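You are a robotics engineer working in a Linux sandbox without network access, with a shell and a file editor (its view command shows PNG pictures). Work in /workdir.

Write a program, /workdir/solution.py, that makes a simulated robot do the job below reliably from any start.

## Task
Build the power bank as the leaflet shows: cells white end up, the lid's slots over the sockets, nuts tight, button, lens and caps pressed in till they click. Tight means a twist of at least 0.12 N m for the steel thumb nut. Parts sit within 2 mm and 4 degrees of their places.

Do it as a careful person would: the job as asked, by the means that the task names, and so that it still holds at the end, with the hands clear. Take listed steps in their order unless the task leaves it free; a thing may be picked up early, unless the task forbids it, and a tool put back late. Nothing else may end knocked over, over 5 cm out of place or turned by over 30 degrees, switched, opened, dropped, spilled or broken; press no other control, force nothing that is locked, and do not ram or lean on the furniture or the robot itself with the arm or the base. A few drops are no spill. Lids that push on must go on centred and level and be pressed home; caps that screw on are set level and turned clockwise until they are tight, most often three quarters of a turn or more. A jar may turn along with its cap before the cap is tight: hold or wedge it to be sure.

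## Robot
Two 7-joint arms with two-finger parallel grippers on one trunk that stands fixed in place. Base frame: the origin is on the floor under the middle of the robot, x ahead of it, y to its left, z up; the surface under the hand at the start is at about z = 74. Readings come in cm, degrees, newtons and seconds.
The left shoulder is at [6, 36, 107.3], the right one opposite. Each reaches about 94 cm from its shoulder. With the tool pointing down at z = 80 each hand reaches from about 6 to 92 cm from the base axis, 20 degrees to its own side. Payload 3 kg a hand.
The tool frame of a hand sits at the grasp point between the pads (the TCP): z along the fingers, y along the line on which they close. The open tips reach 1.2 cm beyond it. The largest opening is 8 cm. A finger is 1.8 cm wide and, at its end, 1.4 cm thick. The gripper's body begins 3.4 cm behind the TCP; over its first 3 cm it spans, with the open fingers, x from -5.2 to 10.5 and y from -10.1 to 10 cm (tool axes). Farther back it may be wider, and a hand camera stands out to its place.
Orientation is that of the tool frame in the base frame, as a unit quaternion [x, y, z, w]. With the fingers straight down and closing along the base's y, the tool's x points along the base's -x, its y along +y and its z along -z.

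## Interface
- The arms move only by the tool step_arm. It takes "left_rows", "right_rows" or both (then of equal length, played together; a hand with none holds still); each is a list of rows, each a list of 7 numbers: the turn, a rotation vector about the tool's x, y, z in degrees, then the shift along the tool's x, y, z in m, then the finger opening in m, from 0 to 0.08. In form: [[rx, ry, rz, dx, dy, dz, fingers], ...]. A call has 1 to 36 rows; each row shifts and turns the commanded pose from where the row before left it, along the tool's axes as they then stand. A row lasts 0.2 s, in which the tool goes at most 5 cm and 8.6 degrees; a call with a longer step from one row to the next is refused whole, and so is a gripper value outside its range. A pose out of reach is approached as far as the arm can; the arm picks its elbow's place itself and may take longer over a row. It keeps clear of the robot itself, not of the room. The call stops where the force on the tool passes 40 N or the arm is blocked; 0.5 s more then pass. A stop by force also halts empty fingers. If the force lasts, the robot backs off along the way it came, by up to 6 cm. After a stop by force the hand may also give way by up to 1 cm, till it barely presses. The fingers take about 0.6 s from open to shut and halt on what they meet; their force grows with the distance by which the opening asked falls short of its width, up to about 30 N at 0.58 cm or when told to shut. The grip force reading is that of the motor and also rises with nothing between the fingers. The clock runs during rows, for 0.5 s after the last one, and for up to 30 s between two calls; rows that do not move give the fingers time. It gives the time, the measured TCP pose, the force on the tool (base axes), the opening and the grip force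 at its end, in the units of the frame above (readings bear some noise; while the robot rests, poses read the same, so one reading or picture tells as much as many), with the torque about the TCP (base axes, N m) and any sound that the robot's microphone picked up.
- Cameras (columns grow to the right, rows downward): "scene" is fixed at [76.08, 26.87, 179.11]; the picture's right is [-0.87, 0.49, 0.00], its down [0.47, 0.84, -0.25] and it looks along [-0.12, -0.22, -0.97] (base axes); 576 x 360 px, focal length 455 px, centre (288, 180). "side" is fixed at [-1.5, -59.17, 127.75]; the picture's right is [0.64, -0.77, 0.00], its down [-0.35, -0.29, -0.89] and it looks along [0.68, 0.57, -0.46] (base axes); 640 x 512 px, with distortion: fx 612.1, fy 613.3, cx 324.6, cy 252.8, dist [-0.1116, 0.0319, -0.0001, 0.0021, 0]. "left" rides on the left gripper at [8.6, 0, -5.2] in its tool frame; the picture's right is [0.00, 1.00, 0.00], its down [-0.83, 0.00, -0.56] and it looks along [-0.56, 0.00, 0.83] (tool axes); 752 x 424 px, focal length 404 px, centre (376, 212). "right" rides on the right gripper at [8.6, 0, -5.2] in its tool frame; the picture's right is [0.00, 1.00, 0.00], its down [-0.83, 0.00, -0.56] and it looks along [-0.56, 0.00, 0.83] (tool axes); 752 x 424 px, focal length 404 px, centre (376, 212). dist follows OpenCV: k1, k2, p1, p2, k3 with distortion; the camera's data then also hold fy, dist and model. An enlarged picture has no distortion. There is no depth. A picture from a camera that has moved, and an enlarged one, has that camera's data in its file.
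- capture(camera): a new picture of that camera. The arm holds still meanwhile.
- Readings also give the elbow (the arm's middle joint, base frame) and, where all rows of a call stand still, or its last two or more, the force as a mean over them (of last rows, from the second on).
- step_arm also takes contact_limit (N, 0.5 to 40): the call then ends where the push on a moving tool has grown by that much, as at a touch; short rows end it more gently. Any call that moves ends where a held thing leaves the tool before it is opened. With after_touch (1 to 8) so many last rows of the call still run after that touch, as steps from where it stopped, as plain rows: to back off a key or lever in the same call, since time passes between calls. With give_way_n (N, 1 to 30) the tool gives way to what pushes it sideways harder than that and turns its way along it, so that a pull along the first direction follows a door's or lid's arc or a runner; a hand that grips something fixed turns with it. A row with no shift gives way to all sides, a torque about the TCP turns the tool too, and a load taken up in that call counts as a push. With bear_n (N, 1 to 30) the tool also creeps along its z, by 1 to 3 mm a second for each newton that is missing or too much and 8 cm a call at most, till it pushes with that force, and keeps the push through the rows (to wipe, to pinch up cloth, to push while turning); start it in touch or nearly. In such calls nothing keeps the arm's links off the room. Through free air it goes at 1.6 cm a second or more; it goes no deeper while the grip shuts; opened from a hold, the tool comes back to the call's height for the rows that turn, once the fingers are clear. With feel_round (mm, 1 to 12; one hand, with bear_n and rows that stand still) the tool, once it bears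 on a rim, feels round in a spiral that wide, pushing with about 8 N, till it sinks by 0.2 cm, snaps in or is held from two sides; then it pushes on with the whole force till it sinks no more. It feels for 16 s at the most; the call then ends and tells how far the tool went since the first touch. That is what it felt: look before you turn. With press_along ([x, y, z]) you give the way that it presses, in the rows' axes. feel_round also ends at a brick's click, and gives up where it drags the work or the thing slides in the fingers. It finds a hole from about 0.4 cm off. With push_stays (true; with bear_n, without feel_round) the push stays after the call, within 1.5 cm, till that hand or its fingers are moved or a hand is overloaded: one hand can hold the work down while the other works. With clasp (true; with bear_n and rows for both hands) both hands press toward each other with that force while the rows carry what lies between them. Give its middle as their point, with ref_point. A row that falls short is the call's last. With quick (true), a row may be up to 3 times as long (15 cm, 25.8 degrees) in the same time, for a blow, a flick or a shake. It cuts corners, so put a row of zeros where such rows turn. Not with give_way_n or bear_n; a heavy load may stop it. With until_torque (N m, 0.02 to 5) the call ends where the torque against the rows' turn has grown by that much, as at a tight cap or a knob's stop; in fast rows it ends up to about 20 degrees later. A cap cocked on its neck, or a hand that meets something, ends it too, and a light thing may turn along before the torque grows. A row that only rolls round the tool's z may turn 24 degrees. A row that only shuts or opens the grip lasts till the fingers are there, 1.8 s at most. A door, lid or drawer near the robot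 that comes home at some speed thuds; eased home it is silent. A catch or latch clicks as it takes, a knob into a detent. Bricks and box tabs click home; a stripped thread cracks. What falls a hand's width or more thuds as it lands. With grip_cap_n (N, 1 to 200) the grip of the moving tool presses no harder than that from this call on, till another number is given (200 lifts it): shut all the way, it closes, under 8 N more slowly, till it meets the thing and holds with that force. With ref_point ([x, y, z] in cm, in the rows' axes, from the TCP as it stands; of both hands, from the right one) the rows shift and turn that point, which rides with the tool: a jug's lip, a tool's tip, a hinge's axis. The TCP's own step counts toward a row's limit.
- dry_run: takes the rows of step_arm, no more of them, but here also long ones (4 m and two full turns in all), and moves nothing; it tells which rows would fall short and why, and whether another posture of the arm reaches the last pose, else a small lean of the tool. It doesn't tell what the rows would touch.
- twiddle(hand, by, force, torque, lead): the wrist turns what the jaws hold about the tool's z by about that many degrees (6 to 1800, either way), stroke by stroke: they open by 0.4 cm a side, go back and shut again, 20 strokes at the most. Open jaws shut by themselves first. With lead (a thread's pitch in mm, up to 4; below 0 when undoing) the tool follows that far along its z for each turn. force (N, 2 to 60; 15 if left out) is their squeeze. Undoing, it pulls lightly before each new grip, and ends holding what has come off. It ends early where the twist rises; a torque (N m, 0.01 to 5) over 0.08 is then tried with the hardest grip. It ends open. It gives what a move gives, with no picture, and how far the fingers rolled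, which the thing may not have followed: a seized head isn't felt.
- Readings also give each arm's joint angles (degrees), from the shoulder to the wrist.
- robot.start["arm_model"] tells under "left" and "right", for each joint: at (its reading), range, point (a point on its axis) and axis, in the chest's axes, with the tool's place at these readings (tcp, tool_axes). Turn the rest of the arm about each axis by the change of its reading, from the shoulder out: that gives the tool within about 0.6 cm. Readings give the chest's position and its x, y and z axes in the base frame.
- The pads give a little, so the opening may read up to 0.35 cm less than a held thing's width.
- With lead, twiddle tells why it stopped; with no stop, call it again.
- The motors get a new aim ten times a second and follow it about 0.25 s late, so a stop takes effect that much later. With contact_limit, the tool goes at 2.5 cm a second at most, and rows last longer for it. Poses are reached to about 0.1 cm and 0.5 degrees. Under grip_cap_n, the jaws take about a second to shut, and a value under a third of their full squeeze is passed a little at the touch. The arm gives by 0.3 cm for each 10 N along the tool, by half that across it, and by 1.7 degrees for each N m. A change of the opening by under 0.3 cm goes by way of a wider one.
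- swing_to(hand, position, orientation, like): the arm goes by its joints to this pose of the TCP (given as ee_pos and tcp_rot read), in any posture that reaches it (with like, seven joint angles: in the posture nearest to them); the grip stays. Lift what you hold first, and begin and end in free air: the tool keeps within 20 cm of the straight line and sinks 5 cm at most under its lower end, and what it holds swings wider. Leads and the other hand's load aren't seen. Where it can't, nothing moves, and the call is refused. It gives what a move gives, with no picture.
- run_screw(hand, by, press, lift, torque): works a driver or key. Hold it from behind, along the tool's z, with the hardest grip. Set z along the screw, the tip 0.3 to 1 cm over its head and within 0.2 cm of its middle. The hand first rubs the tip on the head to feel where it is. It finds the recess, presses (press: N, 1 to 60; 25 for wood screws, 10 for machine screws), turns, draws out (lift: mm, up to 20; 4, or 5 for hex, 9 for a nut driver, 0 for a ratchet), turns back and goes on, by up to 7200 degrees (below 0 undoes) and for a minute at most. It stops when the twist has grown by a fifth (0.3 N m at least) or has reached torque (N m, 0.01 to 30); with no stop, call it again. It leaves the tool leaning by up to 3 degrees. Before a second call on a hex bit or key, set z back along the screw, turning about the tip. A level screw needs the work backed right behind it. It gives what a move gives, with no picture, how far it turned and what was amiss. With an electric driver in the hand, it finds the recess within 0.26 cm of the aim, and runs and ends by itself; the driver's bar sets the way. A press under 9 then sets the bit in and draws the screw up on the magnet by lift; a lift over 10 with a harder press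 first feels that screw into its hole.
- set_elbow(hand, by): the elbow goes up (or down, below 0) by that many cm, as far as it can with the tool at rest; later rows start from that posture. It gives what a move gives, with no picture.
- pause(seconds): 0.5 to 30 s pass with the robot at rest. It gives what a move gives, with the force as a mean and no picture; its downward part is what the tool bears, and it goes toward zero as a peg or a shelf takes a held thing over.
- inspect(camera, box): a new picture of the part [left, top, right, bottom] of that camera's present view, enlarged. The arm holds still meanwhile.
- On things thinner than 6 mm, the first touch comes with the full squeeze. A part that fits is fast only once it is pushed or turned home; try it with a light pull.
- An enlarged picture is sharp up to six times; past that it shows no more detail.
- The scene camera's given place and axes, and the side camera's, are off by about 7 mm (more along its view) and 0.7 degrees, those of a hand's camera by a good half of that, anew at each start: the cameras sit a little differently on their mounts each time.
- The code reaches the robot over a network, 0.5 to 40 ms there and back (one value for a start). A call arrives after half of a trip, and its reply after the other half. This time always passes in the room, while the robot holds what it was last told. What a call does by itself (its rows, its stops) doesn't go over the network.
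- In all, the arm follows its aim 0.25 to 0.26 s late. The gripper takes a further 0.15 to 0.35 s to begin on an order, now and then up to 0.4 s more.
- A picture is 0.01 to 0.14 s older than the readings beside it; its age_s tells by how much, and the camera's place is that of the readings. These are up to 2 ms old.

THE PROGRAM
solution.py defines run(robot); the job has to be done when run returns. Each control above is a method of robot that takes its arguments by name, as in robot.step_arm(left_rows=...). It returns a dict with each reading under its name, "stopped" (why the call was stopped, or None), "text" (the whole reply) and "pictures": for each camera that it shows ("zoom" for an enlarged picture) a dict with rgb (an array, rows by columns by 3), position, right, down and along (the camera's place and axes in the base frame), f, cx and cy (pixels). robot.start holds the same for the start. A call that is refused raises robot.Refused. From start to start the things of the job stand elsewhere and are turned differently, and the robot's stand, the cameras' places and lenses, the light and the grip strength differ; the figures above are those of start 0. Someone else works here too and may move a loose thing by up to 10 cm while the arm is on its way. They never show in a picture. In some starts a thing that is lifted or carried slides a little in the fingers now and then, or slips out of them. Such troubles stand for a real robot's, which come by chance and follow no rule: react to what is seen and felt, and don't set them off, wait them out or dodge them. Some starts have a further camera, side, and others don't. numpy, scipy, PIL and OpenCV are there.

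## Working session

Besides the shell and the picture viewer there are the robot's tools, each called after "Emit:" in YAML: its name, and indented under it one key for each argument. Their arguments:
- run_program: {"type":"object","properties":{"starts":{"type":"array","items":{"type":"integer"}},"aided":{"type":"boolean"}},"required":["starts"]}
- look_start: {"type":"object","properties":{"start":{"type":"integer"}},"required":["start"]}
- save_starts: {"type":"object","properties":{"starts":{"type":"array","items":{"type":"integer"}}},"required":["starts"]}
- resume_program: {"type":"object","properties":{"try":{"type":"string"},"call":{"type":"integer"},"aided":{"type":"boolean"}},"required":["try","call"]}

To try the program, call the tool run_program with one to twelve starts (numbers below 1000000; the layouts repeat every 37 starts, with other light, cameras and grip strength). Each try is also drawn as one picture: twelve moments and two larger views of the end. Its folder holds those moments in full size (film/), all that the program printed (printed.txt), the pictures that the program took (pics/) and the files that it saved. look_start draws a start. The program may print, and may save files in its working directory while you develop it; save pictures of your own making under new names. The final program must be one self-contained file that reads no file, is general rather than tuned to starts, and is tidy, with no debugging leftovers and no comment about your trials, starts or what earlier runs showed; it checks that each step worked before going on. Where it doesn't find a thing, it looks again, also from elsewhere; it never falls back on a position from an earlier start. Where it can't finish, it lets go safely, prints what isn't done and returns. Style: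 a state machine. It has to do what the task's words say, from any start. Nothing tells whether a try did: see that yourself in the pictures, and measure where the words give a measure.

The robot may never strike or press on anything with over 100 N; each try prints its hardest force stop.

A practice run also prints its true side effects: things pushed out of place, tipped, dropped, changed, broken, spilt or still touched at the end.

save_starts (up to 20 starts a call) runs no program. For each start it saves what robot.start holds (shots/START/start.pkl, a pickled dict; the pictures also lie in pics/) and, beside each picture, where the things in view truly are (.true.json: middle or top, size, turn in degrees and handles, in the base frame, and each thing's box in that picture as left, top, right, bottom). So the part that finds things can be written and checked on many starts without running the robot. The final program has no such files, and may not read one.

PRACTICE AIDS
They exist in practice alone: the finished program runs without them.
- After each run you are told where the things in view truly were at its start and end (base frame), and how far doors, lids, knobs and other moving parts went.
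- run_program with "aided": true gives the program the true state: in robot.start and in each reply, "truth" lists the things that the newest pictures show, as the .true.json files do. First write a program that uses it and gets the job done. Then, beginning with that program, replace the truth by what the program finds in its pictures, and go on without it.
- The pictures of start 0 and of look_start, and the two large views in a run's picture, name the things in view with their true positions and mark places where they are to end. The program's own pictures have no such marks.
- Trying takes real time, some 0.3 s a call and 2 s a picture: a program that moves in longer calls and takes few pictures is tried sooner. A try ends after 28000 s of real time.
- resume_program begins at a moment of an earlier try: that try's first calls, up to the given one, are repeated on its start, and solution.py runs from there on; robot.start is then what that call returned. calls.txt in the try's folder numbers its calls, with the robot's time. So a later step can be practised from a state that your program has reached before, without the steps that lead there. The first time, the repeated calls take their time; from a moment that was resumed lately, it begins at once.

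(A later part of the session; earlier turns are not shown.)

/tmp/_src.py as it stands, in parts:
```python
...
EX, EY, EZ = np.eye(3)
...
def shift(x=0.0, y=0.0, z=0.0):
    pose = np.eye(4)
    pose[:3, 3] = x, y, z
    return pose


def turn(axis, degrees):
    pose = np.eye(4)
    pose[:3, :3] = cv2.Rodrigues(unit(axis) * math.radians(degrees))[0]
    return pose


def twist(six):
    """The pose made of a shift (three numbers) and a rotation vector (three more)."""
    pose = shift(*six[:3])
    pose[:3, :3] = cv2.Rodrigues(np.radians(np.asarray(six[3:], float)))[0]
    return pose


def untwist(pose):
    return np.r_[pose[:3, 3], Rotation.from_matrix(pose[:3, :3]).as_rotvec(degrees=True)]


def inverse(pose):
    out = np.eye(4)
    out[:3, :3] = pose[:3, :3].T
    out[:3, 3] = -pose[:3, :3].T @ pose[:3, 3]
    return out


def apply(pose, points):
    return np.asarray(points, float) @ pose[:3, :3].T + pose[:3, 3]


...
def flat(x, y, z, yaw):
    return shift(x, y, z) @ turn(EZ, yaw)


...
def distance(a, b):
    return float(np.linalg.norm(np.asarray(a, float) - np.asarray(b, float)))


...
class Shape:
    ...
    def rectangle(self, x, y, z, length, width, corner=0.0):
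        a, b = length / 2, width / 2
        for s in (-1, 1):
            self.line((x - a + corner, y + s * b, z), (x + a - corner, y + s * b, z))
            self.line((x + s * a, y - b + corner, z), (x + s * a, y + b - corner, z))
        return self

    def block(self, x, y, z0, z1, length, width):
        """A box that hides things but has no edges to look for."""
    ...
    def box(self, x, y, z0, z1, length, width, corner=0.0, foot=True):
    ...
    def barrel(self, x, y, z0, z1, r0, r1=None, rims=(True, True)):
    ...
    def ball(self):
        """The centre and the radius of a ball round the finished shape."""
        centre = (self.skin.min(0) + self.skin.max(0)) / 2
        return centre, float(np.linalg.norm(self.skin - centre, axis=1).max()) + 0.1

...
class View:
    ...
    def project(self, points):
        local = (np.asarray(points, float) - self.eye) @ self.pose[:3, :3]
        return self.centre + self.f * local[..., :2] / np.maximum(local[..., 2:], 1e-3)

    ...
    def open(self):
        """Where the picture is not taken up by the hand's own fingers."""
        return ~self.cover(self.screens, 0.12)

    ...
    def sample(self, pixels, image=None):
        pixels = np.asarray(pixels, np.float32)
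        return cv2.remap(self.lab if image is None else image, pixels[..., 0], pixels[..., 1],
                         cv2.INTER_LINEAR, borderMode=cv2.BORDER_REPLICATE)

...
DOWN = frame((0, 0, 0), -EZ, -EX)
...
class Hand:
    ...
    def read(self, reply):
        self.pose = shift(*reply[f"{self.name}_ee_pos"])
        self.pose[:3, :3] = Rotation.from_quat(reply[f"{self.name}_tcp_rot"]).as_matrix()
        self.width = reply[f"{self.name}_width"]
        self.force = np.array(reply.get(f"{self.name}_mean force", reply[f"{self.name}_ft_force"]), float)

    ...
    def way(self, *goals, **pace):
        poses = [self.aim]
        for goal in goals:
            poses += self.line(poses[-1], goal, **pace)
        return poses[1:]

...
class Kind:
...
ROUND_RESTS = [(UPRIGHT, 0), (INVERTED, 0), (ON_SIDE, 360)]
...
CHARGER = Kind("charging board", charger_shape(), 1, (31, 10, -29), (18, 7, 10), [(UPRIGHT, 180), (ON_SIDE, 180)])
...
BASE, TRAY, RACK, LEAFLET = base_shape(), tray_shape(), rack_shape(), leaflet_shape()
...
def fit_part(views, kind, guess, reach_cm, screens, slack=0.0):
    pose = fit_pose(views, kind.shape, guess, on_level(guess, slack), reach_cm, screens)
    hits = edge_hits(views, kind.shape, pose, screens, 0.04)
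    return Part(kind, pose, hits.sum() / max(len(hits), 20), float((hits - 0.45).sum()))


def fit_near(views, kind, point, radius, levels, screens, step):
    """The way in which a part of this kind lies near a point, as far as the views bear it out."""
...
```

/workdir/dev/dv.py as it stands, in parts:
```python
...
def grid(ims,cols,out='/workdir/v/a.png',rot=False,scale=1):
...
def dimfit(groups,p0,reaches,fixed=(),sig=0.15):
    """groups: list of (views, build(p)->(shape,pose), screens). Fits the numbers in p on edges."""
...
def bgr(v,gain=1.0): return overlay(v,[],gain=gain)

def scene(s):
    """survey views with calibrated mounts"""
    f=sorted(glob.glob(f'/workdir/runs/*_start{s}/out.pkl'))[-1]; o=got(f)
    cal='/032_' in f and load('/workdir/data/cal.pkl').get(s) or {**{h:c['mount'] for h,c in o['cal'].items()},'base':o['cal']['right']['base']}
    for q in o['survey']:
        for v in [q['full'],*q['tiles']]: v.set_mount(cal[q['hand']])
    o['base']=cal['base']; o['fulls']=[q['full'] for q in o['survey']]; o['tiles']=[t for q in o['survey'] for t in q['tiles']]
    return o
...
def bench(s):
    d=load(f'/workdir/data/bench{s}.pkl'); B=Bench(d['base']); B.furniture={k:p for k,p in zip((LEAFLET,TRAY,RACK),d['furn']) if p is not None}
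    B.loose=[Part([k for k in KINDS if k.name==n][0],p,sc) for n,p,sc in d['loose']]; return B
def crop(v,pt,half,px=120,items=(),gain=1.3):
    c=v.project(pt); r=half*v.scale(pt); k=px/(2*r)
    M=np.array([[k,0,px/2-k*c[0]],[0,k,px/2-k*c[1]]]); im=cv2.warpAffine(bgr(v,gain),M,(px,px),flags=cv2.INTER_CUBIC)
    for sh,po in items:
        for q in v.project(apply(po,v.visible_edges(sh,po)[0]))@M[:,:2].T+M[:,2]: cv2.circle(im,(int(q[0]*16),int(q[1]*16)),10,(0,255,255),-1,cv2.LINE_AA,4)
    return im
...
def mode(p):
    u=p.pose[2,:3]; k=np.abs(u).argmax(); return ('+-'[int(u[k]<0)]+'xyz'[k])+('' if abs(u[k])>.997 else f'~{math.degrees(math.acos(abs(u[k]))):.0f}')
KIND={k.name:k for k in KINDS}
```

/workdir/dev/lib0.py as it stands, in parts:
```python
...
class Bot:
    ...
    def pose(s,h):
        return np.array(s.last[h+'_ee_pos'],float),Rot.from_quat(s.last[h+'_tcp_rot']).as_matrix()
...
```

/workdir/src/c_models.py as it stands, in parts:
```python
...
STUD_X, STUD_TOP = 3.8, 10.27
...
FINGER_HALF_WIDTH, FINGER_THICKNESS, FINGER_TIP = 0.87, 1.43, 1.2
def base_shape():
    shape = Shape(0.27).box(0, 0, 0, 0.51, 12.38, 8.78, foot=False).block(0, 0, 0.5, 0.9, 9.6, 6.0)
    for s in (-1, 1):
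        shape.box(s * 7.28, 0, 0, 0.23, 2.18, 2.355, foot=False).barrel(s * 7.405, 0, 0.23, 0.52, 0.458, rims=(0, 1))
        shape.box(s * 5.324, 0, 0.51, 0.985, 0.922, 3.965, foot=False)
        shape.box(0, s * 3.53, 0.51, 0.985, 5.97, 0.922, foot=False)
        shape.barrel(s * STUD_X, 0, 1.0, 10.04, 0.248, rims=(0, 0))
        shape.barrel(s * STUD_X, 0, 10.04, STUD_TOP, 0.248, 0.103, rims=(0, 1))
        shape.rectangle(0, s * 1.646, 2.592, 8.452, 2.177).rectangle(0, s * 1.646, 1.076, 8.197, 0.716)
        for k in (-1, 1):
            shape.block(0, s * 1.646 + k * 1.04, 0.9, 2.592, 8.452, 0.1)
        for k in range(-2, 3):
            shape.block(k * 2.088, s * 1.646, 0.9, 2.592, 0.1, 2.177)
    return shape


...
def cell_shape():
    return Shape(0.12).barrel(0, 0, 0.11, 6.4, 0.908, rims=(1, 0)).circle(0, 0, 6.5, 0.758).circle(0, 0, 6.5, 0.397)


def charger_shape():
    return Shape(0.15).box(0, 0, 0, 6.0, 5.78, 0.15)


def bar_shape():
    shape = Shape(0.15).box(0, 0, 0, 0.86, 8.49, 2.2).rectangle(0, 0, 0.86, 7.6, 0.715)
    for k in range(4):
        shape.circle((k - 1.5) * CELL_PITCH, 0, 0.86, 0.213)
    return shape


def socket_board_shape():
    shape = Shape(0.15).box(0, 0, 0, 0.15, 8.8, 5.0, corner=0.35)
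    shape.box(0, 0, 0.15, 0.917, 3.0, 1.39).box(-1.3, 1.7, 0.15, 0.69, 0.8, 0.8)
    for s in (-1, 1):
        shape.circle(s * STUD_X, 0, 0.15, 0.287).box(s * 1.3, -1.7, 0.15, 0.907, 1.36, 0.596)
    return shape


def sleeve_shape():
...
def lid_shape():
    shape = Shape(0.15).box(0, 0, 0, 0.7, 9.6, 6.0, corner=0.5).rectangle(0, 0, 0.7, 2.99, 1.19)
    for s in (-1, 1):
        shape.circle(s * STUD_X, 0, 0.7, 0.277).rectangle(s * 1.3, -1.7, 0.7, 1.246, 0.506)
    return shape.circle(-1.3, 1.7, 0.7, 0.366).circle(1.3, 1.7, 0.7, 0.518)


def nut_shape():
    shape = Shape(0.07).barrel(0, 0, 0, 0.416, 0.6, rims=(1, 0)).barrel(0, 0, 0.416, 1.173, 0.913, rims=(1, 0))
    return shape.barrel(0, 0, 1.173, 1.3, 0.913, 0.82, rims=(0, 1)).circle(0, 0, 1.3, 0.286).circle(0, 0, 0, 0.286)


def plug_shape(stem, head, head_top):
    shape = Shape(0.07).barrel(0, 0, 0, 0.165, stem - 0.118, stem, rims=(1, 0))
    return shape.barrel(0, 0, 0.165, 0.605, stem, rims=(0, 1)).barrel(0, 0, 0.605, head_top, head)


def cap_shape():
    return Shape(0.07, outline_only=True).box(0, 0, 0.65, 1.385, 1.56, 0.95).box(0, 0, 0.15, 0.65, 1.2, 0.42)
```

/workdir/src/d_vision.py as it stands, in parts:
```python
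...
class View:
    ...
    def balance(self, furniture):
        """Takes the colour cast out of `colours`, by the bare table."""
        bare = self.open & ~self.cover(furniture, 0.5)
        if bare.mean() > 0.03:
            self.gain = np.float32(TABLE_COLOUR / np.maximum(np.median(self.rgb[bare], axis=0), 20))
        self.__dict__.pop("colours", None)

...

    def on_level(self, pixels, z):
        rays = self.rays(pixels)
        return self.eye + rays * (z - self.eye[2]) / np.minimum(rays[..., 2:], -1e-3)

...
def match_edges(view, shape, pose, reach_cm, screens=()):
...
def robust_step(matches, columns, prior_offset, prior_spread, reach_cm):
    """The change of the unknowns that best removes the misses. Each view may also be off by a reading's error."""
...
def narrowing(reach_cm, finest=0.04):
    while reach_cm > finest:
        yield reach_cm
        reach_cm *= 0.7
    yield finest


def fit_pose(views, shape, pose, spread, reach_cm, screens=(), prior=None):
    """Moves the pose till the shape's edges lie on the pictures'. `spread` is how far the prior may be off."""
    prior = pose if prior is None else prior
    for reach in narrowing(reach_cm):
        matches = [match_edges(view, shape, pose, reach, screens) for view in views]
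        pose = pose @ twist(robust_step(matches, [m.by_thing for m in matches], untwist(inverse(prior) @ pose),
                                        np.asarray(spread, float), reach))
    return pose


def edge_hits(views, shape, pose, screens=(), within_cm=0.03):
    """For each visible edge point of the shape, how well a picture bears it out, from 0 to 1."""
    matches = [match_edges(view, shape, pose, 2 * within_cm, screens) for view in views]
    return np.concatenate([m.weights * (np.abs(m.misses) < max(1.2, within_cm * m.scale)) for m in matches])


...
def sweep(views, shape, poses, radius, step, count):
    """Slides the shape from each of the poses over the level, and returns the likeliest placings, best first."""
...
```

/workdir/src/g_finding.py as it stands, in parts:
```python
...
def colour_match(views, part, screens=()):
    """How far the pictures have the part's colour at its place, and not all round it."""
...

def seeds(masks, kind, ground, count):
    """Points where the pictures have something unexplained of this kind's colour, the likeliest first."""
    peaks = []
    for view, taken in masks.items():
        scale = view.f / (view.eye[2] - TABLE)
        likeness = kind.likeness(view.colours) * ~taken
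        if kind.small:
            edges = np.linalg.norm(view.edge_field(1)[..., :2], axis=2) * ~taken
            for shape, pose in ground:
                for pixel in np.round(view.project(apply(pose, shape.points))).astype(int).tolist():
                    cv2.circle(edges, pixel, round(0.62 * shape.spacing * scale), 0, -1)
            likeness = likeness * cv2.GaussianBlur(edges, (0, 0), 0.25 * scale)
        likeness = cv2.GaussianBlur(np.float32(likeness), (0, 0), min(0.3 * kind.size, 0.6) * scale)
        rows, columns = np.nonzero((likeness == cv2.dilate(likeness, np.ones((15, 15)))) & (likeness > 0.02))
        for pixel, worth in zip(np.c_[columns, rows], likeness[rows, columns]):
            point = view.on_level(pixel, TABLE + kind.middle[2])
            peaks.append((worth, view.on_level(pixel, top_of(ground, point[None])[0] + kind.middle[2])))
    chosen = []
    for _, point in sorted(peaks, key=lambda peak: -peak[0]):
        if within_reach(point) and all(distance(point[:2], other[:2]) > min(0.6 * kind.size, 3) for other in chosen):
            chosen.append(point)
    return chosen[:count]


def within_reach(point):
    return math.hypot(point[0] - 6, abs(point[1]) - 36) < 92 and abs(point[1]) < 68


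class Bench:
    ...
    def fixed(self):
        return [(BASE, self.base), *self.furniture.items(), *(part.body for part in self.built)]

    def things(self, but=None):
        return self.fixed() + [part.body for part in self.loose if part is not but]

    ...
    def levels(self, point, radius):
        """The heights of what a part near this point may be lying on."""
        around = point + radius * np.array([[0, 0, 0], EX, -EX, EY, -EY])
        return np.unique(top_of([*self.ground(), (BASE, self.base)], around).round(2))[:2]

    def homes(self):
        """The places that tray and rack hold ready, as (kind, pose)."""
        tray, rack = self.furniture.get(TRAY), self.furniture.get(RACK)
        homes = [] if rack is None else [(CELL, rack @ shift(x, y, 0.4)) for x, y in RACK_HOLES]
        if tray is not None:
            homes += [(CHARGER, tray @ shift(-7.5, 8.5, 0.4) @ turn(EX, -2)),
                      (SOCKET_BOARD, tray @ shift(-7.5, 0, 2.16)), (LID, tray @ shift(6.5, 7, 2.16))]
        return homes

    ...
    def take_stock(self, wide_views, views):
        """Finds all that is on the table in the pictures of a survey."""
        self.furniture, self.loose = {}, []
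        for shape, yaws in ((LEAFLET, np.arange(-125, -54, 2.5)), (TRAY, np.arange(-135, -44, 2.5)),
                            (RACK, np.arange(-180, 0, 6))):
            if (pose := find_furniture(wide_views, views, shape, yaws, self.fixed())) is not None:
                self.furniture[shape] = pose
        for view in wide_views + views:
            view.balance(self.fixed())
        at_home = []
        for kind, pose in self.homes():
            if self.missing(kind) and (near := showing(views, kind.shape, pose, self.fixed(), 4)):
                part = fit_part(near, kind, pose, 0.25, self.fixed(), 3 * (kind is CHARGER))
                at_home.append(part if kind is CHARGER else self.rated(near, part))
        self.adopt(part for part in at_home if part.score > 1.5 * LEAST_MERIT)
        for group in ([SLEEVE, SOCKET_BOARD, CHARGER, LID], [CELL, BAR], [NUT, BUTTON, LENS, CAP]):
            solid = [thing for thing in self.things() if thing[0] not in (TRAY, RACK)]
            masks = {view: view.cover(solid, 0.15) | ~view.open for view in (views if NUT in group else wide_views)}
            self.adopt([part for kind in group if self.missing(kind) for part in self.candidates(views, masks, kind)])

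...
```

View /workdir/v/a.png

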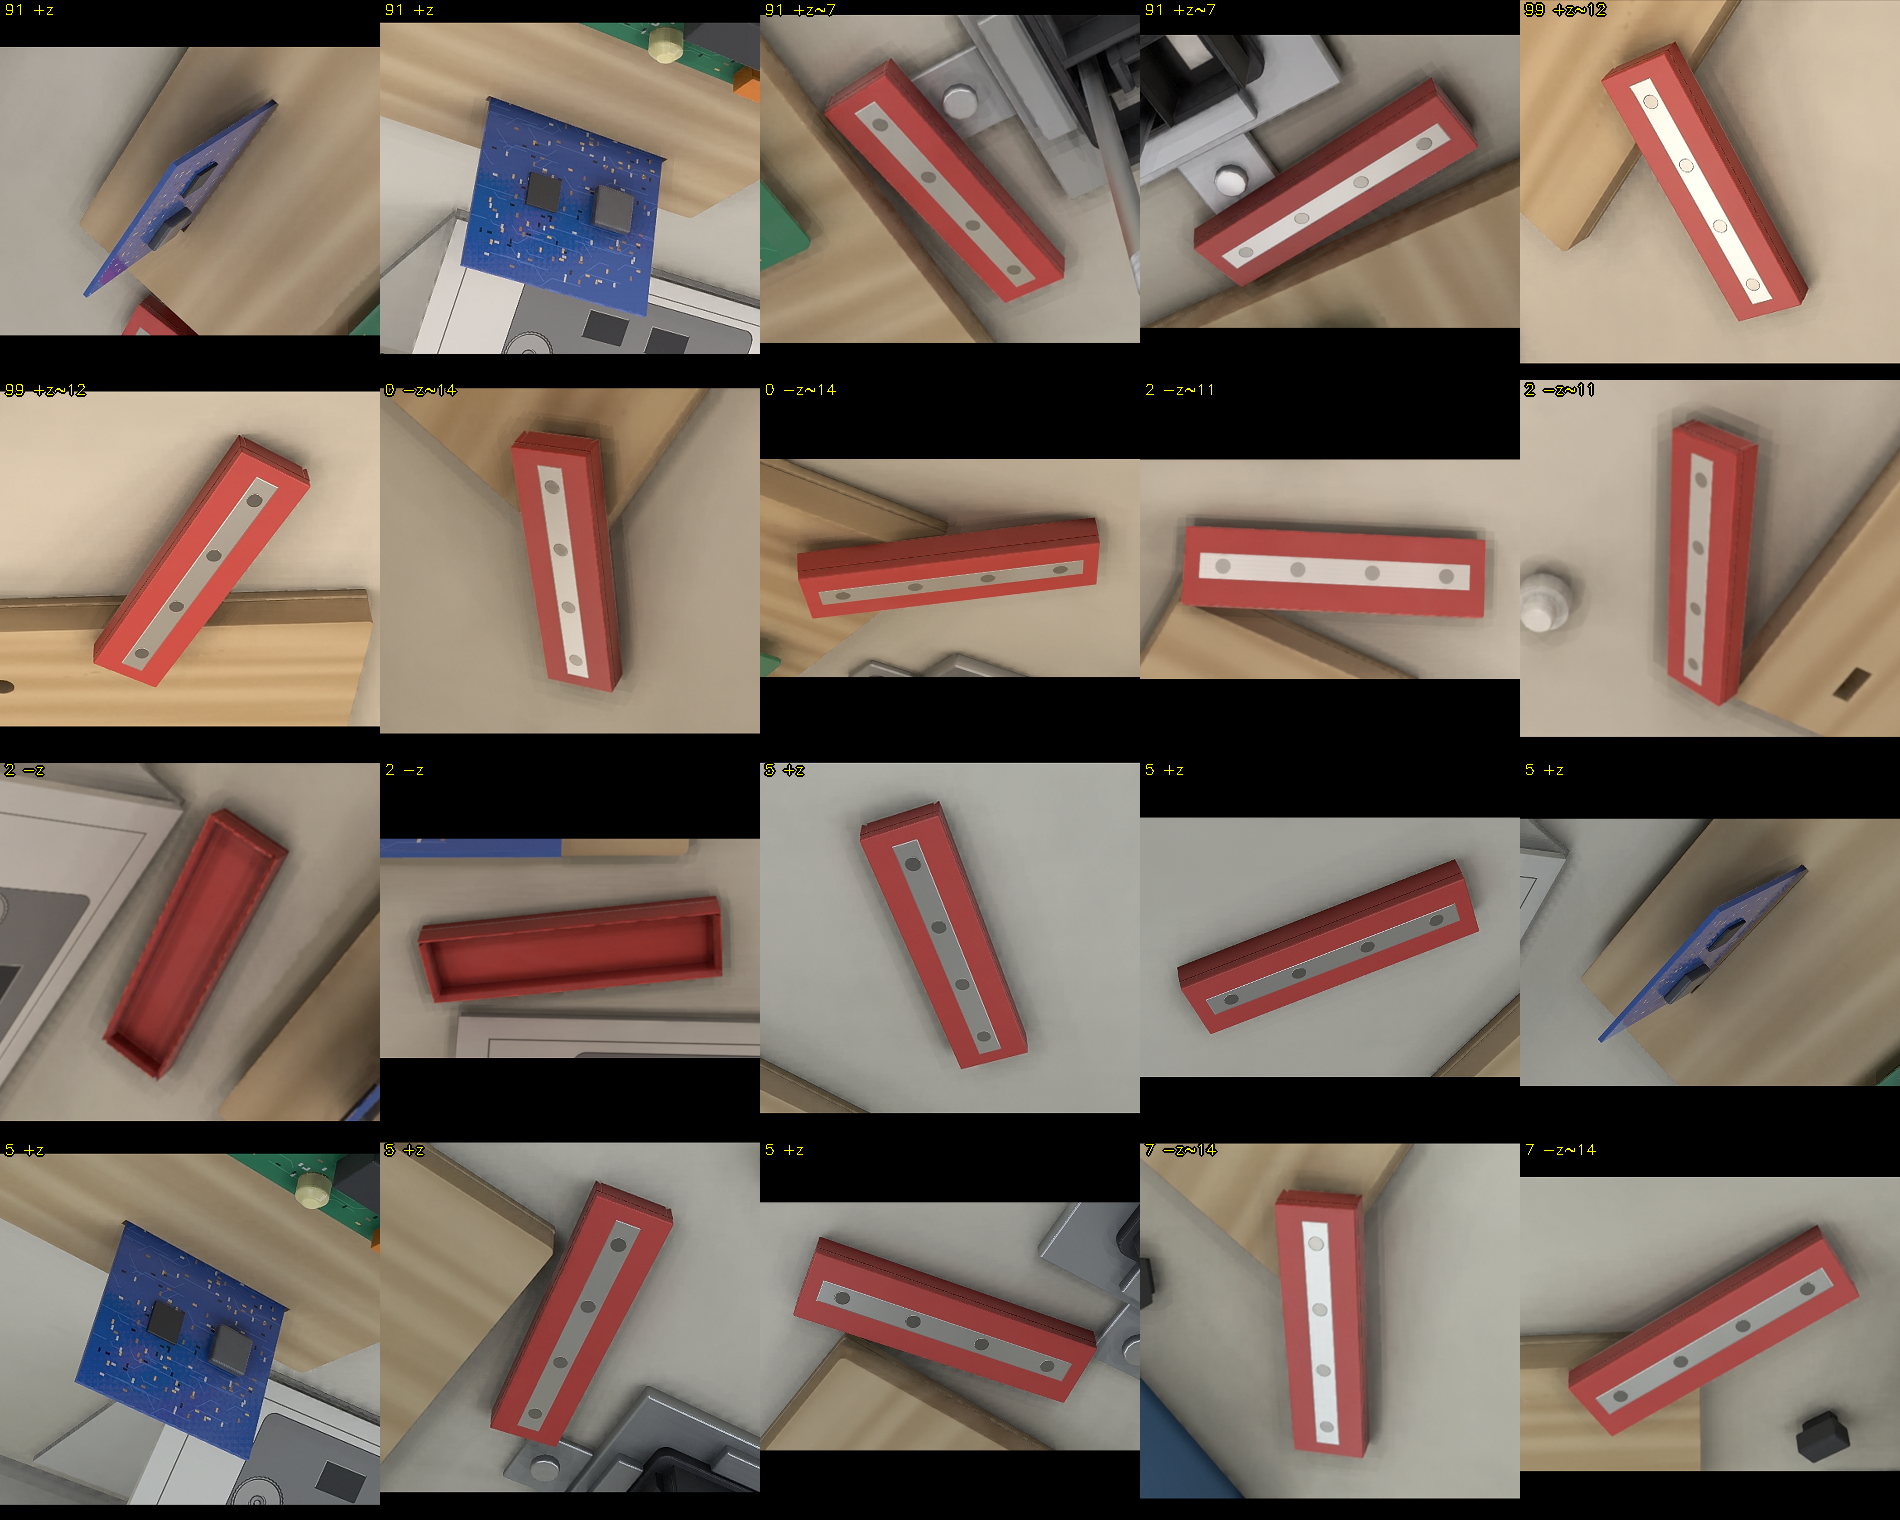

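```bash
cd /workdir; cat > /tmp/t.py <<'E'
exec(open('/workdir/dev/dv.py').read())
def plug(p):
    s=Shape(.07)
    def bar(z0,z1,r0,r1,rims,n):
        k=len(s.points); s.barrel(0,0,z0,z1,r0,r1,rims=(0,0))
        for z,r,sh in zip((z0,z1),(r0,r1),rims):
            if sh:
                a=np.arange(50)*2*np.pi/50; s.points=np.vstack([s.points,np.c_[r*np.cos(a),r*np.sin(a),np.full(50,z)]]); s.tangents=np.vstack([s.tangents,np.c_[-np.sin(a),np.cos(a),0*a]])
    bar(0,p['c'],p['r0'],p['rs'],(1,0),2); bar(p['c'],p['s'],p['rs'],p['rs'],(0,1),6); bar(p['s'],p['h'],p['rh'],p['rh'],(1,1),10); bar(p['h'],p['H'],p['rh'],p['rt'],(0,1),3)
    return s
ims=[]
for name,p0 in(('lens',dict(c=.165,r0=.38,rs=.498,s=.605,rh=.8,h=1.3,H=1.54,rt=.5)),('button',dict(c=.165,r0=.229,rs=.347,s=.605,rh=.647,h=1.3,H=1.39,rt=.55))):
    groups=[]; p=dict(p0); k=0
    for s in (191,199,200,202,205,207):
        for c in scene(s)['close']:
            if c['kind']!=name: continue
            K=Kind(name,plug(p0),1,(0,0,0),(1,1,1),ROUND_RESTS); m=apply(c['pose'],KIND[name].middle)
            f=fit_near(c['views'],K,m,.5,[74.],[],.05); print(s,mode(f),round(f.score,2))
            k+=1; p.update({f'x{k}':0.,f'y{k}':0.,f'yaw{k}':0.}); lying='z' not in mode(f)
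            if lying: p.update({f'z{k}':0.,f'tx{k}':0.})
            def build(p,k=k,f=f,lying=lying):
                P=shift(p[f'x{k}'],p[f'y{k}'],p[f'z{k}'] if lying else p['H']+74-f.pose[2,3])@f.pose
                return plug(p),(P@turn(EY,p[f'yaw{k}'])@turn(EX,p[f'tx{k}']) if lying else P)
            groups.append((c['views'],build,()))
    p=dimfit(groups,p,[.1,.08,.06,.05,.04,.04,.03,.03],sig=.1)
    for vs,b,_ in groups[:3]: ims+=[crop(v,apply(b(p)[1],(0,0,.7)),1.4,300,[b(p)]) for v in vs]
grid(ims,6)
o=scene(191); c=[c for c in o['close'] if 'charg' in c['kind']][0]
f=fit_part(c['views'],CHARGER,c['pose'],.2,[(TRAY,bench(191).furniture[TRAY])],3); print(f.score,untwist(inverse(bench(191).furniture[TRAY])@f.pose))
v=c['views'][1]; xs=np.arange(-3.2,3.2,.01); zs=np.arange(6.3,0,-.01)
for k,y in enumerate((-.075,-.3)):
    P=apply(f.pose,np.stack([*np.meshgrid(xs,zs),np.full((len(zs),len(xs)),y)],-1)[...,[0,2,1]])
    cv2.imwrite(f'/tmp/c{k}.png',v.sample(v.project(P),bgr(v,1.5)))
im=np.hstack([cv2.imread('/tmp/c0.png'),cv2.imread('/tmp/c1.png')]); a=cv2.imread('v/a.png'); grid([a,im],1)
E
python3 /tmp/t.py
```

```text
191 +y 0.5
199 -z 0.94
200 -z 0.92
202 -z 0.89
205 -z 0.84
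207 -z 0.89
median px [0.71, 1.22, 1.22, 1.71, 0.71, 0.76, 0.41, 0.53, 1.55, 1.45, 1.36, 1.15]
{'c': 0.131, 'r0': 0.405, 'rs': 0.498, 's': 0.577, 'rh': 0.8, 'h': 1.271, 'H': 1.486, 'rt': 0.572, 'x1': 0.028, 'y1': 0.033, 'yaw1': -0.74, 'z1': -0.059, 'tx1': 0.516, 'x2': 0.002, 'y2': 0.011, 'yaw2': 0.0, 'x3': 0.01, 'y3': 0.012, 'yaw3': 0.0, 'x4': 0.01, 'y4': 0.001, 'yaw4': 0.0, 'x5': -0.002, 'y5': 0.0, 'yaw5': 0.0, 'x6': 0.005, 'y6': 0.001, 'yaw6': 0.0}
191 -z 0.96
199 -z 0.89
200 -z 0.98
202 -z 0.88
205 -z 0.87
207 -z 0.87
median px [1.07, 1.24, 0.99, 0.91, 1.43, 1.47, 1.35, 1.35, 1.03, 1.02, 1.63, 1.63]
{'c': 0.22, 'r0': 0.252, 'rs': 0.345, 's': 0.583, 'rh': 0.648, 'h': 1.271, 'H': 1.321, 'rt': 0.621, 'x1': 0.01, 'y1': -0.001, 'yaw1': 0.0, 'x2': 0.016, 'y2': 0.017, 'yaw2': 0.0, 'x3': 0.018, 'y3': 0.013, 'yaw3': 0.0, 'x4': 0.021, 'y4': 0.01, 'yaw4': 0.0, 'x5': 0.013, 'y5': 0.008, 'yaw5': 0.0, 'x6': 0.027, 'y6': 0.014, 'yaw6': 0.0}
0.7814207650273224 [-7.556  8.504  0.449 -3.475  0.043  0.01 ]
```

View /workdir/v/a.png

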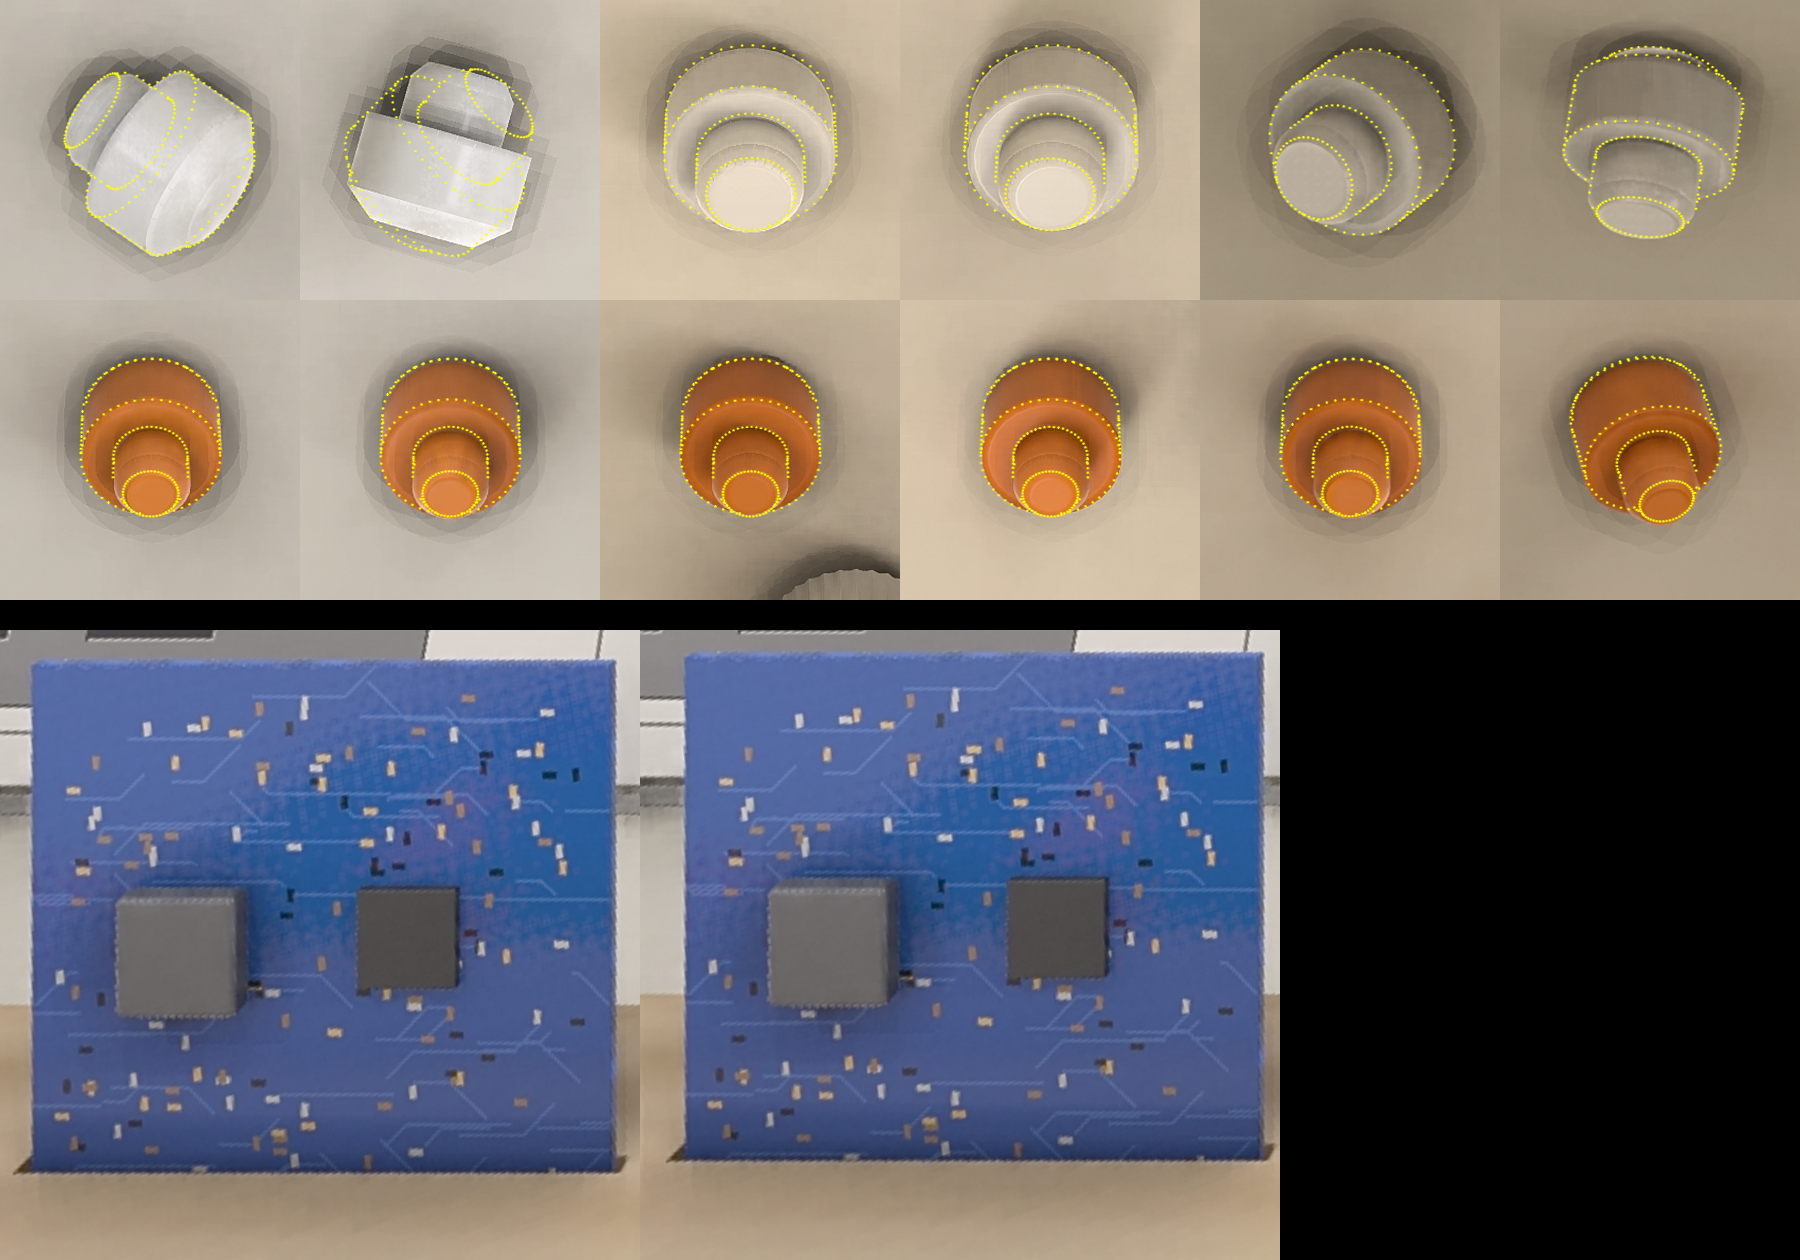

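```bash
cd /workdir; python3 - <<'E'
s=open('src/c_models.py').read()
a=s.index('def plug_shape'); b=s.index('def cap_shape')
s=s[:a]+'''def plug_shape(stem, head, top, crown):
    shape = Shape(0.07).barrel(0, 0, 0, 0.16, stem - 0.1, stem, rims=(1, 0)).barrel(0, 0, 0.16, 0.59, stem, rims=(0, 1))
    return shape.barrel(0, 0, 0.59, 1.275, head, rims=(1, top > 1.4)).barrel(0, 0, 1.275, top, head, crown, rims=(0, 1))


'''+s[b:]
s=s.replace('''    return Shape(0.15).box(0, 0, 0, 6.0, 5.78, 0.15)
''','''    shape = Shape(0.15).box(0, 0, 0, 6.0, 5.78, 0.15)
    return shape.box(-1.3, -0.23, 2.6, 3.8, 1.2, 0.3).box(0.9, -0.14, 2.72, 3.72, 1.0, 0.12)
''')
s=s.replace('''.rectangle(0, 0, 0.86, 7.6, 0.715)
''','''.rectangle(0, 0, 0.86, 7.6, 0.715).rectangle(0, 0, 0, 8.2, 1.9)
''')
s=s.replace('''        shape.barrel(s * STUD_X, 0, 1.0, 10.04''','''        shape.block(s * 7.28, 0, 0, 0.23, 2.18, 2.355) if False else None
        shape.barrel(s * STUD_X, 0, 1.0, 10.04''') if False else s
open('src/c_models.py','w').write(s)

s=open('src/d_vision.py').read()
a=s.index('def fit_pose('); b=s.index('def edge_hits(')
s=s[:a]+'''def fit_pose(views, shape, pose, spread, reach_cm, screens=(), about=None):
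    """Moves the pose till the shape's edges lie on the pictures'.

    `spread` is how far it may be off at first, as shifts and turns of the frame `about` (its own if left out).
    """
    first = pivot = pose if about is None else about
    link = inverse(pose) @ pivot
    carry = np.kron(np.eye(2), link[:3, :3])
    carry[:3, 3:] = np.radians(np.cross(link[:3, 3], link[:3, :3].T).T)
    for reach in narrowing(reach_cm):
        matches = [match_edges(view, shape, pivot @ inverse(link), reach, screens) for view in views]
        pivot = pivot @ twist(robust_step(matches, [m.by_thing @ carry for m in matches],
                                          untwist(inverse(first) @ pivot), np.asarray(spread, float), reach))
    return pivot @ inverse(link)


'''+s[b:]
open('src/d_vision.py','w').write(s)
E
cat > src/f_kinds.py <<'E'
# ----------------------------------------------------------------------------------------------
# The kinds of part: how each looks, how it can lie and how it can be held
# ----------------------------------------------------------------------------------------------

UPRIGHT, INVERTED, ON_SIDE, KEELED, ON_END = np.eye(4), turn(EX, 180), turn(EX, 90), turn(EX, 56), turn(EY, 90)
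TILTS = (0, 15, -15, 30, -30, 40, -40)


@dataclass(eq=False)
class Hold:
    grip: np.ndarray        # the tool's pose in the part's frame
    width: float
    cost: float
    seats: bool             # whether the part may be put in its place from this hold


def holds(tips, width, tilt=0, spin=0, cost=0.0, seats=False):
    """The fingertips' middle at a point, closing along y (before the spin), tilted from straight down.

    There are two such holds, with the camera on either side.
    """
    grip = turn(EZ, spin) @ shift(*tips) @ turn(EY, -tilt) @ DOWN @ shift(0, 0, -FINGER_TIP)
    return [Hold(grip @ turn(EZ, roll), width, cost, seats) for roll in (0, 180)]


def from_above(lowest, width, tilts=(0,), along=0.0, cost=0.0, seats=(0,), spin=0):
    """Holds in which the fingers reach down to a height. Tilted pads are set so that their lower corner grips."""
    return [hold for tilt in tilts
            for hold in holds((along + 0.35 * np.sign(tilt), 0, lowest + FINGER_HALF_WIDTH * abs(math.sin(math.radians(tilt)))),
                              width, tilt, spin, cost + abs(tilt) / 25 + abs(along) / 4, tilt in seats)]


def from_below(highest, width, tilts=(0,), along=0.0, cost=0.0):
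    return [Hold(INVERTED @ hold.grip, width, hold.cost, False) for hold in from_above(-highest, width, tilts, along, cost)]


def by_the_neck(length, width, radius):
    """Holds on the narrow lower end of a nut or a plug: along its axis, or across it with a corner of the pads."""
    highest = length - 0.06
    return (from_below(highest, width, (0, 12, -12, 22, -22))
            + from_below(highest, width, along=0.35, cost=0.3) + from_below(highest, width, along=-0.35, cost=0.3)
            + holds((radius - 0.1, 0, highest - FINGER_HALF_WIDTH), width, 90, cost=1.5)
            + holds((0.1 - radius, 0, highest - FINGER_HALF_WIDTH), width, -90, cost=1.5))


def by_the_head(lowest, width):
    return (from_above(lowest, width, TILTS)
            + from_above(lowest, width, along=0.35, cost=0.4) + from_above(lowest, width, along=-0.35, cost=0.4))


@dataclass(eq=False)
class Kind:
    name: str
    shape: Shape
    count: int
    colour: tuple           # Lab
    colour_spread: tuple
    symmetry: int           # the least turn about its z after which it is the same
    rests: list             # the ways in which it can lie
    parks: list             # those in which it may be put down
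    holds: list
    force: float = 15.0     # of the grip

    @property
    def middle(self):
        return self.shape.ball[0]

    @cached_property
    def size(self):
        return float(np.ptp(self.shape.skin, axis=0).max())

    @property
    def small(self):
        return self.size < 2

    @cached_property
    def turns(self):
        return [turn(EZ, angle) for angle in range(0, 360, self.symmetry)]

    def yaws(self, rest, step):
        """The headings in which it looks different when it lies that way."""
        period = self.symmetry if abs(rest[2, 2]) > 0.99 else 360
        return np.linspace(0, period, max(1, round(period / step)) if period > ROUND else 1, endpoint=False)

    def resting(self, rest, x, y, level, yaw=0.0):
        """The pose in which it lies that way on a level, with its middle over x and y."""
        pose = rest @ shift(*-self.middle)
        return flat(x, y, level - apply(pose, self.shape.skin)[:, 2].min(), yaw) @ pose

    def likeness(self, colours):
        return np.exp(-0.5 * (((colours - np.float32(self.colour)) / np.float32(self.colour_spread)) ** 2).sum(-1))


ROUND = 15
BOTH_WAYS, ALL_WAYS = [UPRIGHT, INVERTED], [UPRIGHT, INVERTED, ON_SIDE, KEELED]
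CELL = Kind("cell", cell_shape(), 8, (50, -30, 18), (25, 10, 10), ROUND, [UPRIGHT, ON_SIDE], [UPRIGHT],
            from_above(4.8, 1.82, TILTS, seats=(0, 15, -15)) + from_above(5.35, 1.82, cost=0.8)
            + [hold for z in (2.2, 1.2) for hold in holds((0.78, 0, z), 1.82, 90, cost=1.0)])
CHARGER = Kind("charging board", charger_shape(), 1, (31, 10, -29), (18, 7, 10), 360, [UPRIGHT], [],
               from_above(5.2, 0.15))
BAR = Kind("contact bar", bar_shape(), 2, (41, 42, 23), (18, 10, 9), 180, BOTH_WAYS, BOTH_WAYS,
           [hold for along in (0, 1.2, -1.2, 2.3, -2.3, 3.2, -3.2)
            for hold in from_above(0.15, 2.2, (0, 14, -14, 28, -28), along) + from_below(0.72, 2.2, (0, 14, -14, 28, -28), along)
            + from_above(0.42, 2.2, along=along, cost=1.5, seats=())])
SOCKET_BOARD = Kind("socket board", socket_board_shape(), 1, (36, -24, 11), (12, 7, 7), 360, BOTH_WAYS, [],
                    from_above(-0.6, 5.0) + from_above(0.25, 3.0, (0, 15, -15), cost=1.5, spin=90))
SLEEVE = Kind("sleeve", sleeve_shape(), 1, (30, 0, -19), (18, 6, 8), 180, [UPRIGHT, ON_SIDE], [UPRIGHT],
              from_above(5.6, 5.97, TILTS, seats=(0, 15, -15))
              + [hold for wall, spin in ((2.9, 0), (4.7, 90)) for tilt in TILTS
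                 for hold in holds((0, wall, 6.2), 0.2, tilt, spin, 1.5 + abs(tilt) / 25)], 25.0)
LID = Kind("lid", lid_shape(), 1, (58, 0, -4), (12, 4, 4), 360, BOTH_WAYS, BOTH_WAYS,
           from_above(-0.4, 6.0) + [hold for along in (0, 2.2, -2.2) for hold in
                                    from_above(0.1, 6.0, (0, 15, -15), along, 0.6) + from_below(0.6, 6.0, along=along)])
NUT = Kind("nut", nut_shape(), 2, (72, 0, 0), (30, 5, 5), ROUND, ALL_WAYS, BOTH_WAYS,
           from_above(0.2, 1.8, TILTS) + from_above(0.55, 1.8, cost=0.5)
           + from_above(0.2, 1.8, along=0.35, cost=0.5, seats=()) + by_the_neck(0.416, 1.2, 0.9))
BUTTON = Kind("button", plug_shape(0.346, 0.647, 1.35, 0.6), 1, (45, 33, 42), (20, 10, 12), ROUND, ALL_WAYS, [INVERTED],
              by_the_head(0.69, 1.3) + from_above(0.35, 1.3, TILTS, cost=1.0, seats=()) + by_the_neck(0.59, 0.69, 0.647))
LENS = Kind("lens", plug_shape(0.498, 0.8, 1.5, 0.57), 1, (75, -1, 7), (22, 5, 5), ROUND, ALL_WAYS, BOTH_WAYS,
            by_the_head(0.69, 1.6) + from_above(0.35, 1.6, TILTS, cost=1.0, seats=()) + by_the_neck(0.59, 1.0, 0.8))
CAP = Kind("cap", cap_shape(), 2, (16, 0, 0), (12, 7, 7), 180, [*ALL_WAYS, ON_END], BOTH_WAYS,
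           by_the_head(0.72, 0.97) + from_above(0.72, 1.58, TILTS, cost=0.6, spin=90)
           + by_the_neck(0.65, 0.45, 0.78)
           + [Hold(turn(EZ, 90) @ hold.grip, 1.22, hold.cost + 0.3, False) for hold in by_the_neck(0.65, 1.22, 0.48)])
KINDS = [CELL, CHARGER, BAR, SOCKET_BOARD, SLEEVE, LID, NUT, BUTTON, LENS, CAP]


@dataclass(eq=False)
class Part:
    kind: Kind
    pose: np.ndarray
    score: float = 0.0          # the share of its edges that were seen
    evidence: float = 0.0       # how many more of them than chance would give
    sure: bool = False          # whether it is known well enough to be gripped

    @property
    def body(self):
        return self.kind.shape, self.pose

    @property
    def middle(self):
        return apply(self.pose, self.kind.middle)

    @property
    def skin(self):
        return apply(self.pose, self.kind.shape.skin)


E
python3 - <<'E'
s=open('/workdir/src/g_finding.py').read()
a=s.index('def on_level('); b=s.index('def seeds(')
s=s[:a]+'''def fit_part(views, kind, guess, reach_cm, screens, lean=0.0):
    """Fits a part that is free on its level, and may lean by about so many degrees."""
    pose = fit_pose(views, kind.shape, guess, [0.5, 0.5, 0.02 + 0.04 * lean, 0.1 + lean, 0.1 + lean, 10], reach_cm,
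                    screens, about=shift(*apply(guess, kind.middle)))
    hits = edge_hits(views, kind.shape, pose, screens, 0.04)
    return Part(kind, pose, hits.sum() / max(len(hits), 20), float((hits - 0.45).sum()))


def fit_near(views, kind, point, radius, levels, screens, step):
    """The way in which a part of this kind lies near a point, as far as the views bear it out."""
    turn_step = float(np.clip(math.degrees(4 * step / kind.size), 7.5, 20))
    fits = []
    for rest in kind.rests:
        poses = [kind.resting(rest, *point[:2], level, yaw) for level in levels for yaw in kind.yaws(rest, turn_step)]
        fits.append(max((fit_part(views, kind, guess, 1.3 * step, screens)
                         for guess in sweep(views, kind.shape, poses, radius, step, 2)), key=lambda part: part.evidence))
    best = max(fits, key=lambda part: part.evidence)
    if len(levels) > 1 or best.score < 0.7:
        leaning_fit = max((fit_part(views, kind, fit.pose, max(2 * step, 0.06 * kind.size), screens, 12) for fit in fits),
                          key=lambda part: part.evidence)
        if leaning_fit.evidence > best.evidence and leaning_fit.score > best.score + 0.08:
            return leaning_fit
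    return best


'''+s[b:]
s=s.replace("for view in (views if NUT in group else wide_views)}","for view in (wide_views if SLEEVE in group else views)}")
s=s.replace("shift(-7.5, 8.5, 0.4) @ turn(EX, -2)","shift(-7.5, 8.5, 0.42) @ turn(EX, -3)")
s=s.replace("return math.hypot(point[0] - 6, abs(point[1]) - 36) < 92 and abs(point[1]) < 68","return math.hypot(point[0] - 6, abs(point[1]) - 36) < 92 and abs(point[1]) < 68 and point[0] > 30")
open('/workdir/src/g_finding.py','w').write(s)
E
cat > dev/tclose.py <<'E'
exec(open('/workdir/dev/dv.py').read())
for s in map(int,sys.argv[1:]):
    o=scene(s); B=bench(s); msg=[s]; t=time.time()
    for c in o['close']:
        k=KIND[c['kind']]; m=apply(c['pose'],k.middle)
        if k is CHARGER: continue
        scr=B.fixed()+[p.body for p in B.loose if distance(p.middle,m)>1]
        for v in c['views']: v.balance(B.things())
        fs=[fit_near(c['views'],q,m,.7,B.levels(m,.25*k.size+.4),scr,.05 if k.small else .15) for q in([NUT,LENS] if k in(NUT,LENS) else [k])]
        msg.append('/'.join(f'{f.kind.name[:4]}{mode(f)}:{f.score:.2f}c{colour_match(c["views"],f,scr):.1f}' for f in fs))
    print(*msg,round(time.time()-t))
E
export OMP_NUM_THREADS=1; (python3 dev/tfind.py 191 199 200 > /tmp/a.txt 2>&1 & python3 dev/tfind.py 202 205 207 > /tmp/b.txt 2>&1; wait); cat /tmp/a.txt /tmp/b.txt;  (python3 dev/tclose.py 191 199 200 > /tmp/a.txt 2>&1 & python3 dev/tclose.py 202 205 207 > /tmp/b.txt 2>&1; wait); cat /tmp/a.txt /tmp/b.txt
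```

```text
191 t 47 maxerr [] missing []
    min big (np.float64(0.54), 'sleeve') contact bar+z~7:0.90 cap+z:0.98 cap+z:0.90 lens+y~34:0.78 nut+z:0.67 button-z:0.64 nut+z:0.61
    rej nut@97,-41:0.59 nut@50,-31:0.56 cap@41,-61:0.43 lens@59,9:0.40 lens@59,9:0.40
199 t 54 maxerr [('steel thumb nut', [86.4, -21.4, 74.6], 35.7)] missing []
    min big (np.float64(0.62), 'sleeve') contact bar+z~12:0.91 cap+z:0.94 button-z:0.79 lens-z:0.75 cap+z:0.72 nut+z:0.67 nut+z:0.61
    rej nut@46,-36:0.65 nut@86,-21:0.56 cap@38,55:0.32 nut@51,-33:0.29 cap@37,55:0.28
200 t 48 maxerr [] missing []
    min big (np.float64(0.6), 'socket board') contact bar+z~14:0.89 cap+z:0.83 cap+z:0.81 button-z:0.75 nut+z:0.64 lens-z:0.58 nut+z:0.57
    rej nut@88,-16:0.51 sleeve@87,11:0.39 cap@32,7:0.38 nut@33,23:0.36 lens@33,48:0.34
202 t 45 maxerr [] missing []
    min big (np.float64(0.38), 'contact bar') contact bar-z:0.52 contact bar-z:0.38 cap+z:0.89 button+z~15:0.81 cap+z:0.73 nut+z:0.58 lens-z:0.53 nut+z:0.47
    rej nut@54,-48:0.44 cap@38,55:0.34 cap@44,55:0.31 cap@37,55:0.30 nut@70,6:0.29
205 t 55 maxerr [('lithium cell', [82.9, 17.3, 77.2], 14.0), ('steel thumb nut', [71.8, -50.1, 74.8], 5.7)] missing ['cell']
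    min big (np.float64(0.46), 'cell') cap+z:0.95 nut+z:0.77 cap+z:0.71 nut+y:0.67 lens-z:0.62 button-z:0.52
    rej lens@62,-6:0.52 nut@72,-50:0.47 nut@62,-6:0.46 cap@71,15:0.45 cap@70,20:0.43
207 t 49 maxerr [] missing []
    min big (np.float64(0.6), 'cell') contact bar+z~14:0.89 cap+z:0.93 button-z:0.70 nut+z:0.63 nut+z:0.62 lens-z:0.61 cap-z:0.52
    rej cap@40,63:0.48 nut@32,53:0.45 nut@68,-55:0.42 lens@46,-32:0.41 lens@46,-32:0.41
191 butt-z:0.99c0.9 nut+y~34:0.47c0.6/lens+y~34:0.90c0.9 cap+z:0.77c1.0 cont+z:0.99c1.0 nut+z:1.00c0.7/lens+z:0.44c0.5 cont+z~8:0.99c0.8 cap+z:0.96c1.0 nut+z:0.90c0.8/lens+z:0.39c0.7 6
199 cont+z:0.96c0.7 butt-z:0.97c0.9 nut+z:0.94c0.7/lens+z:0.42c0.4 nut-z:0.50c0.8/lens-z:0.96c0.8 cap+z:0.81c1.0 cont+z~12:0.76c0.9 nut+z:0.86c0.7/lens+z:0.42c0.5 cap+z:0.84c1.0 6
200 cont+z:0.80c0.9 nut+z:0.98c0.8/lens+z:0.40c0.6 nut+z:0.89c0.8/lens+y~34:0.34c0.6 cont+z~6:0.48c0.8 nut-z:0.48c0.7/lens-z:0.93c0.8 butt-z:0.98c0.9 cap+z:0.60c1.0 cap+z:0.98c1.0 6
202 butt-z:0.90c0.9 cap+z:0.71c1.0 nut-z:0.55c0.7/lens-z:0.92c0.8 cont+z~38:0.43c0.9 cont-z:0.67c0.8 nut+z:0.97c0.8/lens+y:0.37c0.4 cap+z:0.81c1.0 nut+y:0.46c0.2/lens+y:0.54c0.6 6
205 nut+z:0.50c0.7/lens-z:0.46c0.5 cap+z:0.85c1.0 cont+z:0.92c0.8 butt-z:0.93c0.9 cont+z:0.97c0.8 cap+z:0.77c1.0 nut-z:0.45c0.8/lens-z:0.94c0.8 nut+y:0.44c0.0/lens+y:0.31c0.0 6
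207 cap+z:0.97c1.0 nut-z:0.49c0.8/lens-z:0.91c0.8 cont+z:0.98c0.8 butt-z:0.93c0.9 nut+z:0.94c0.8/lens+z:0.40c0.4 cont+z~17:0.96c0.9 nut+z:0.89c0.7/lens+y:0.40c0.6 cap+z:0.46c0.0 6
```

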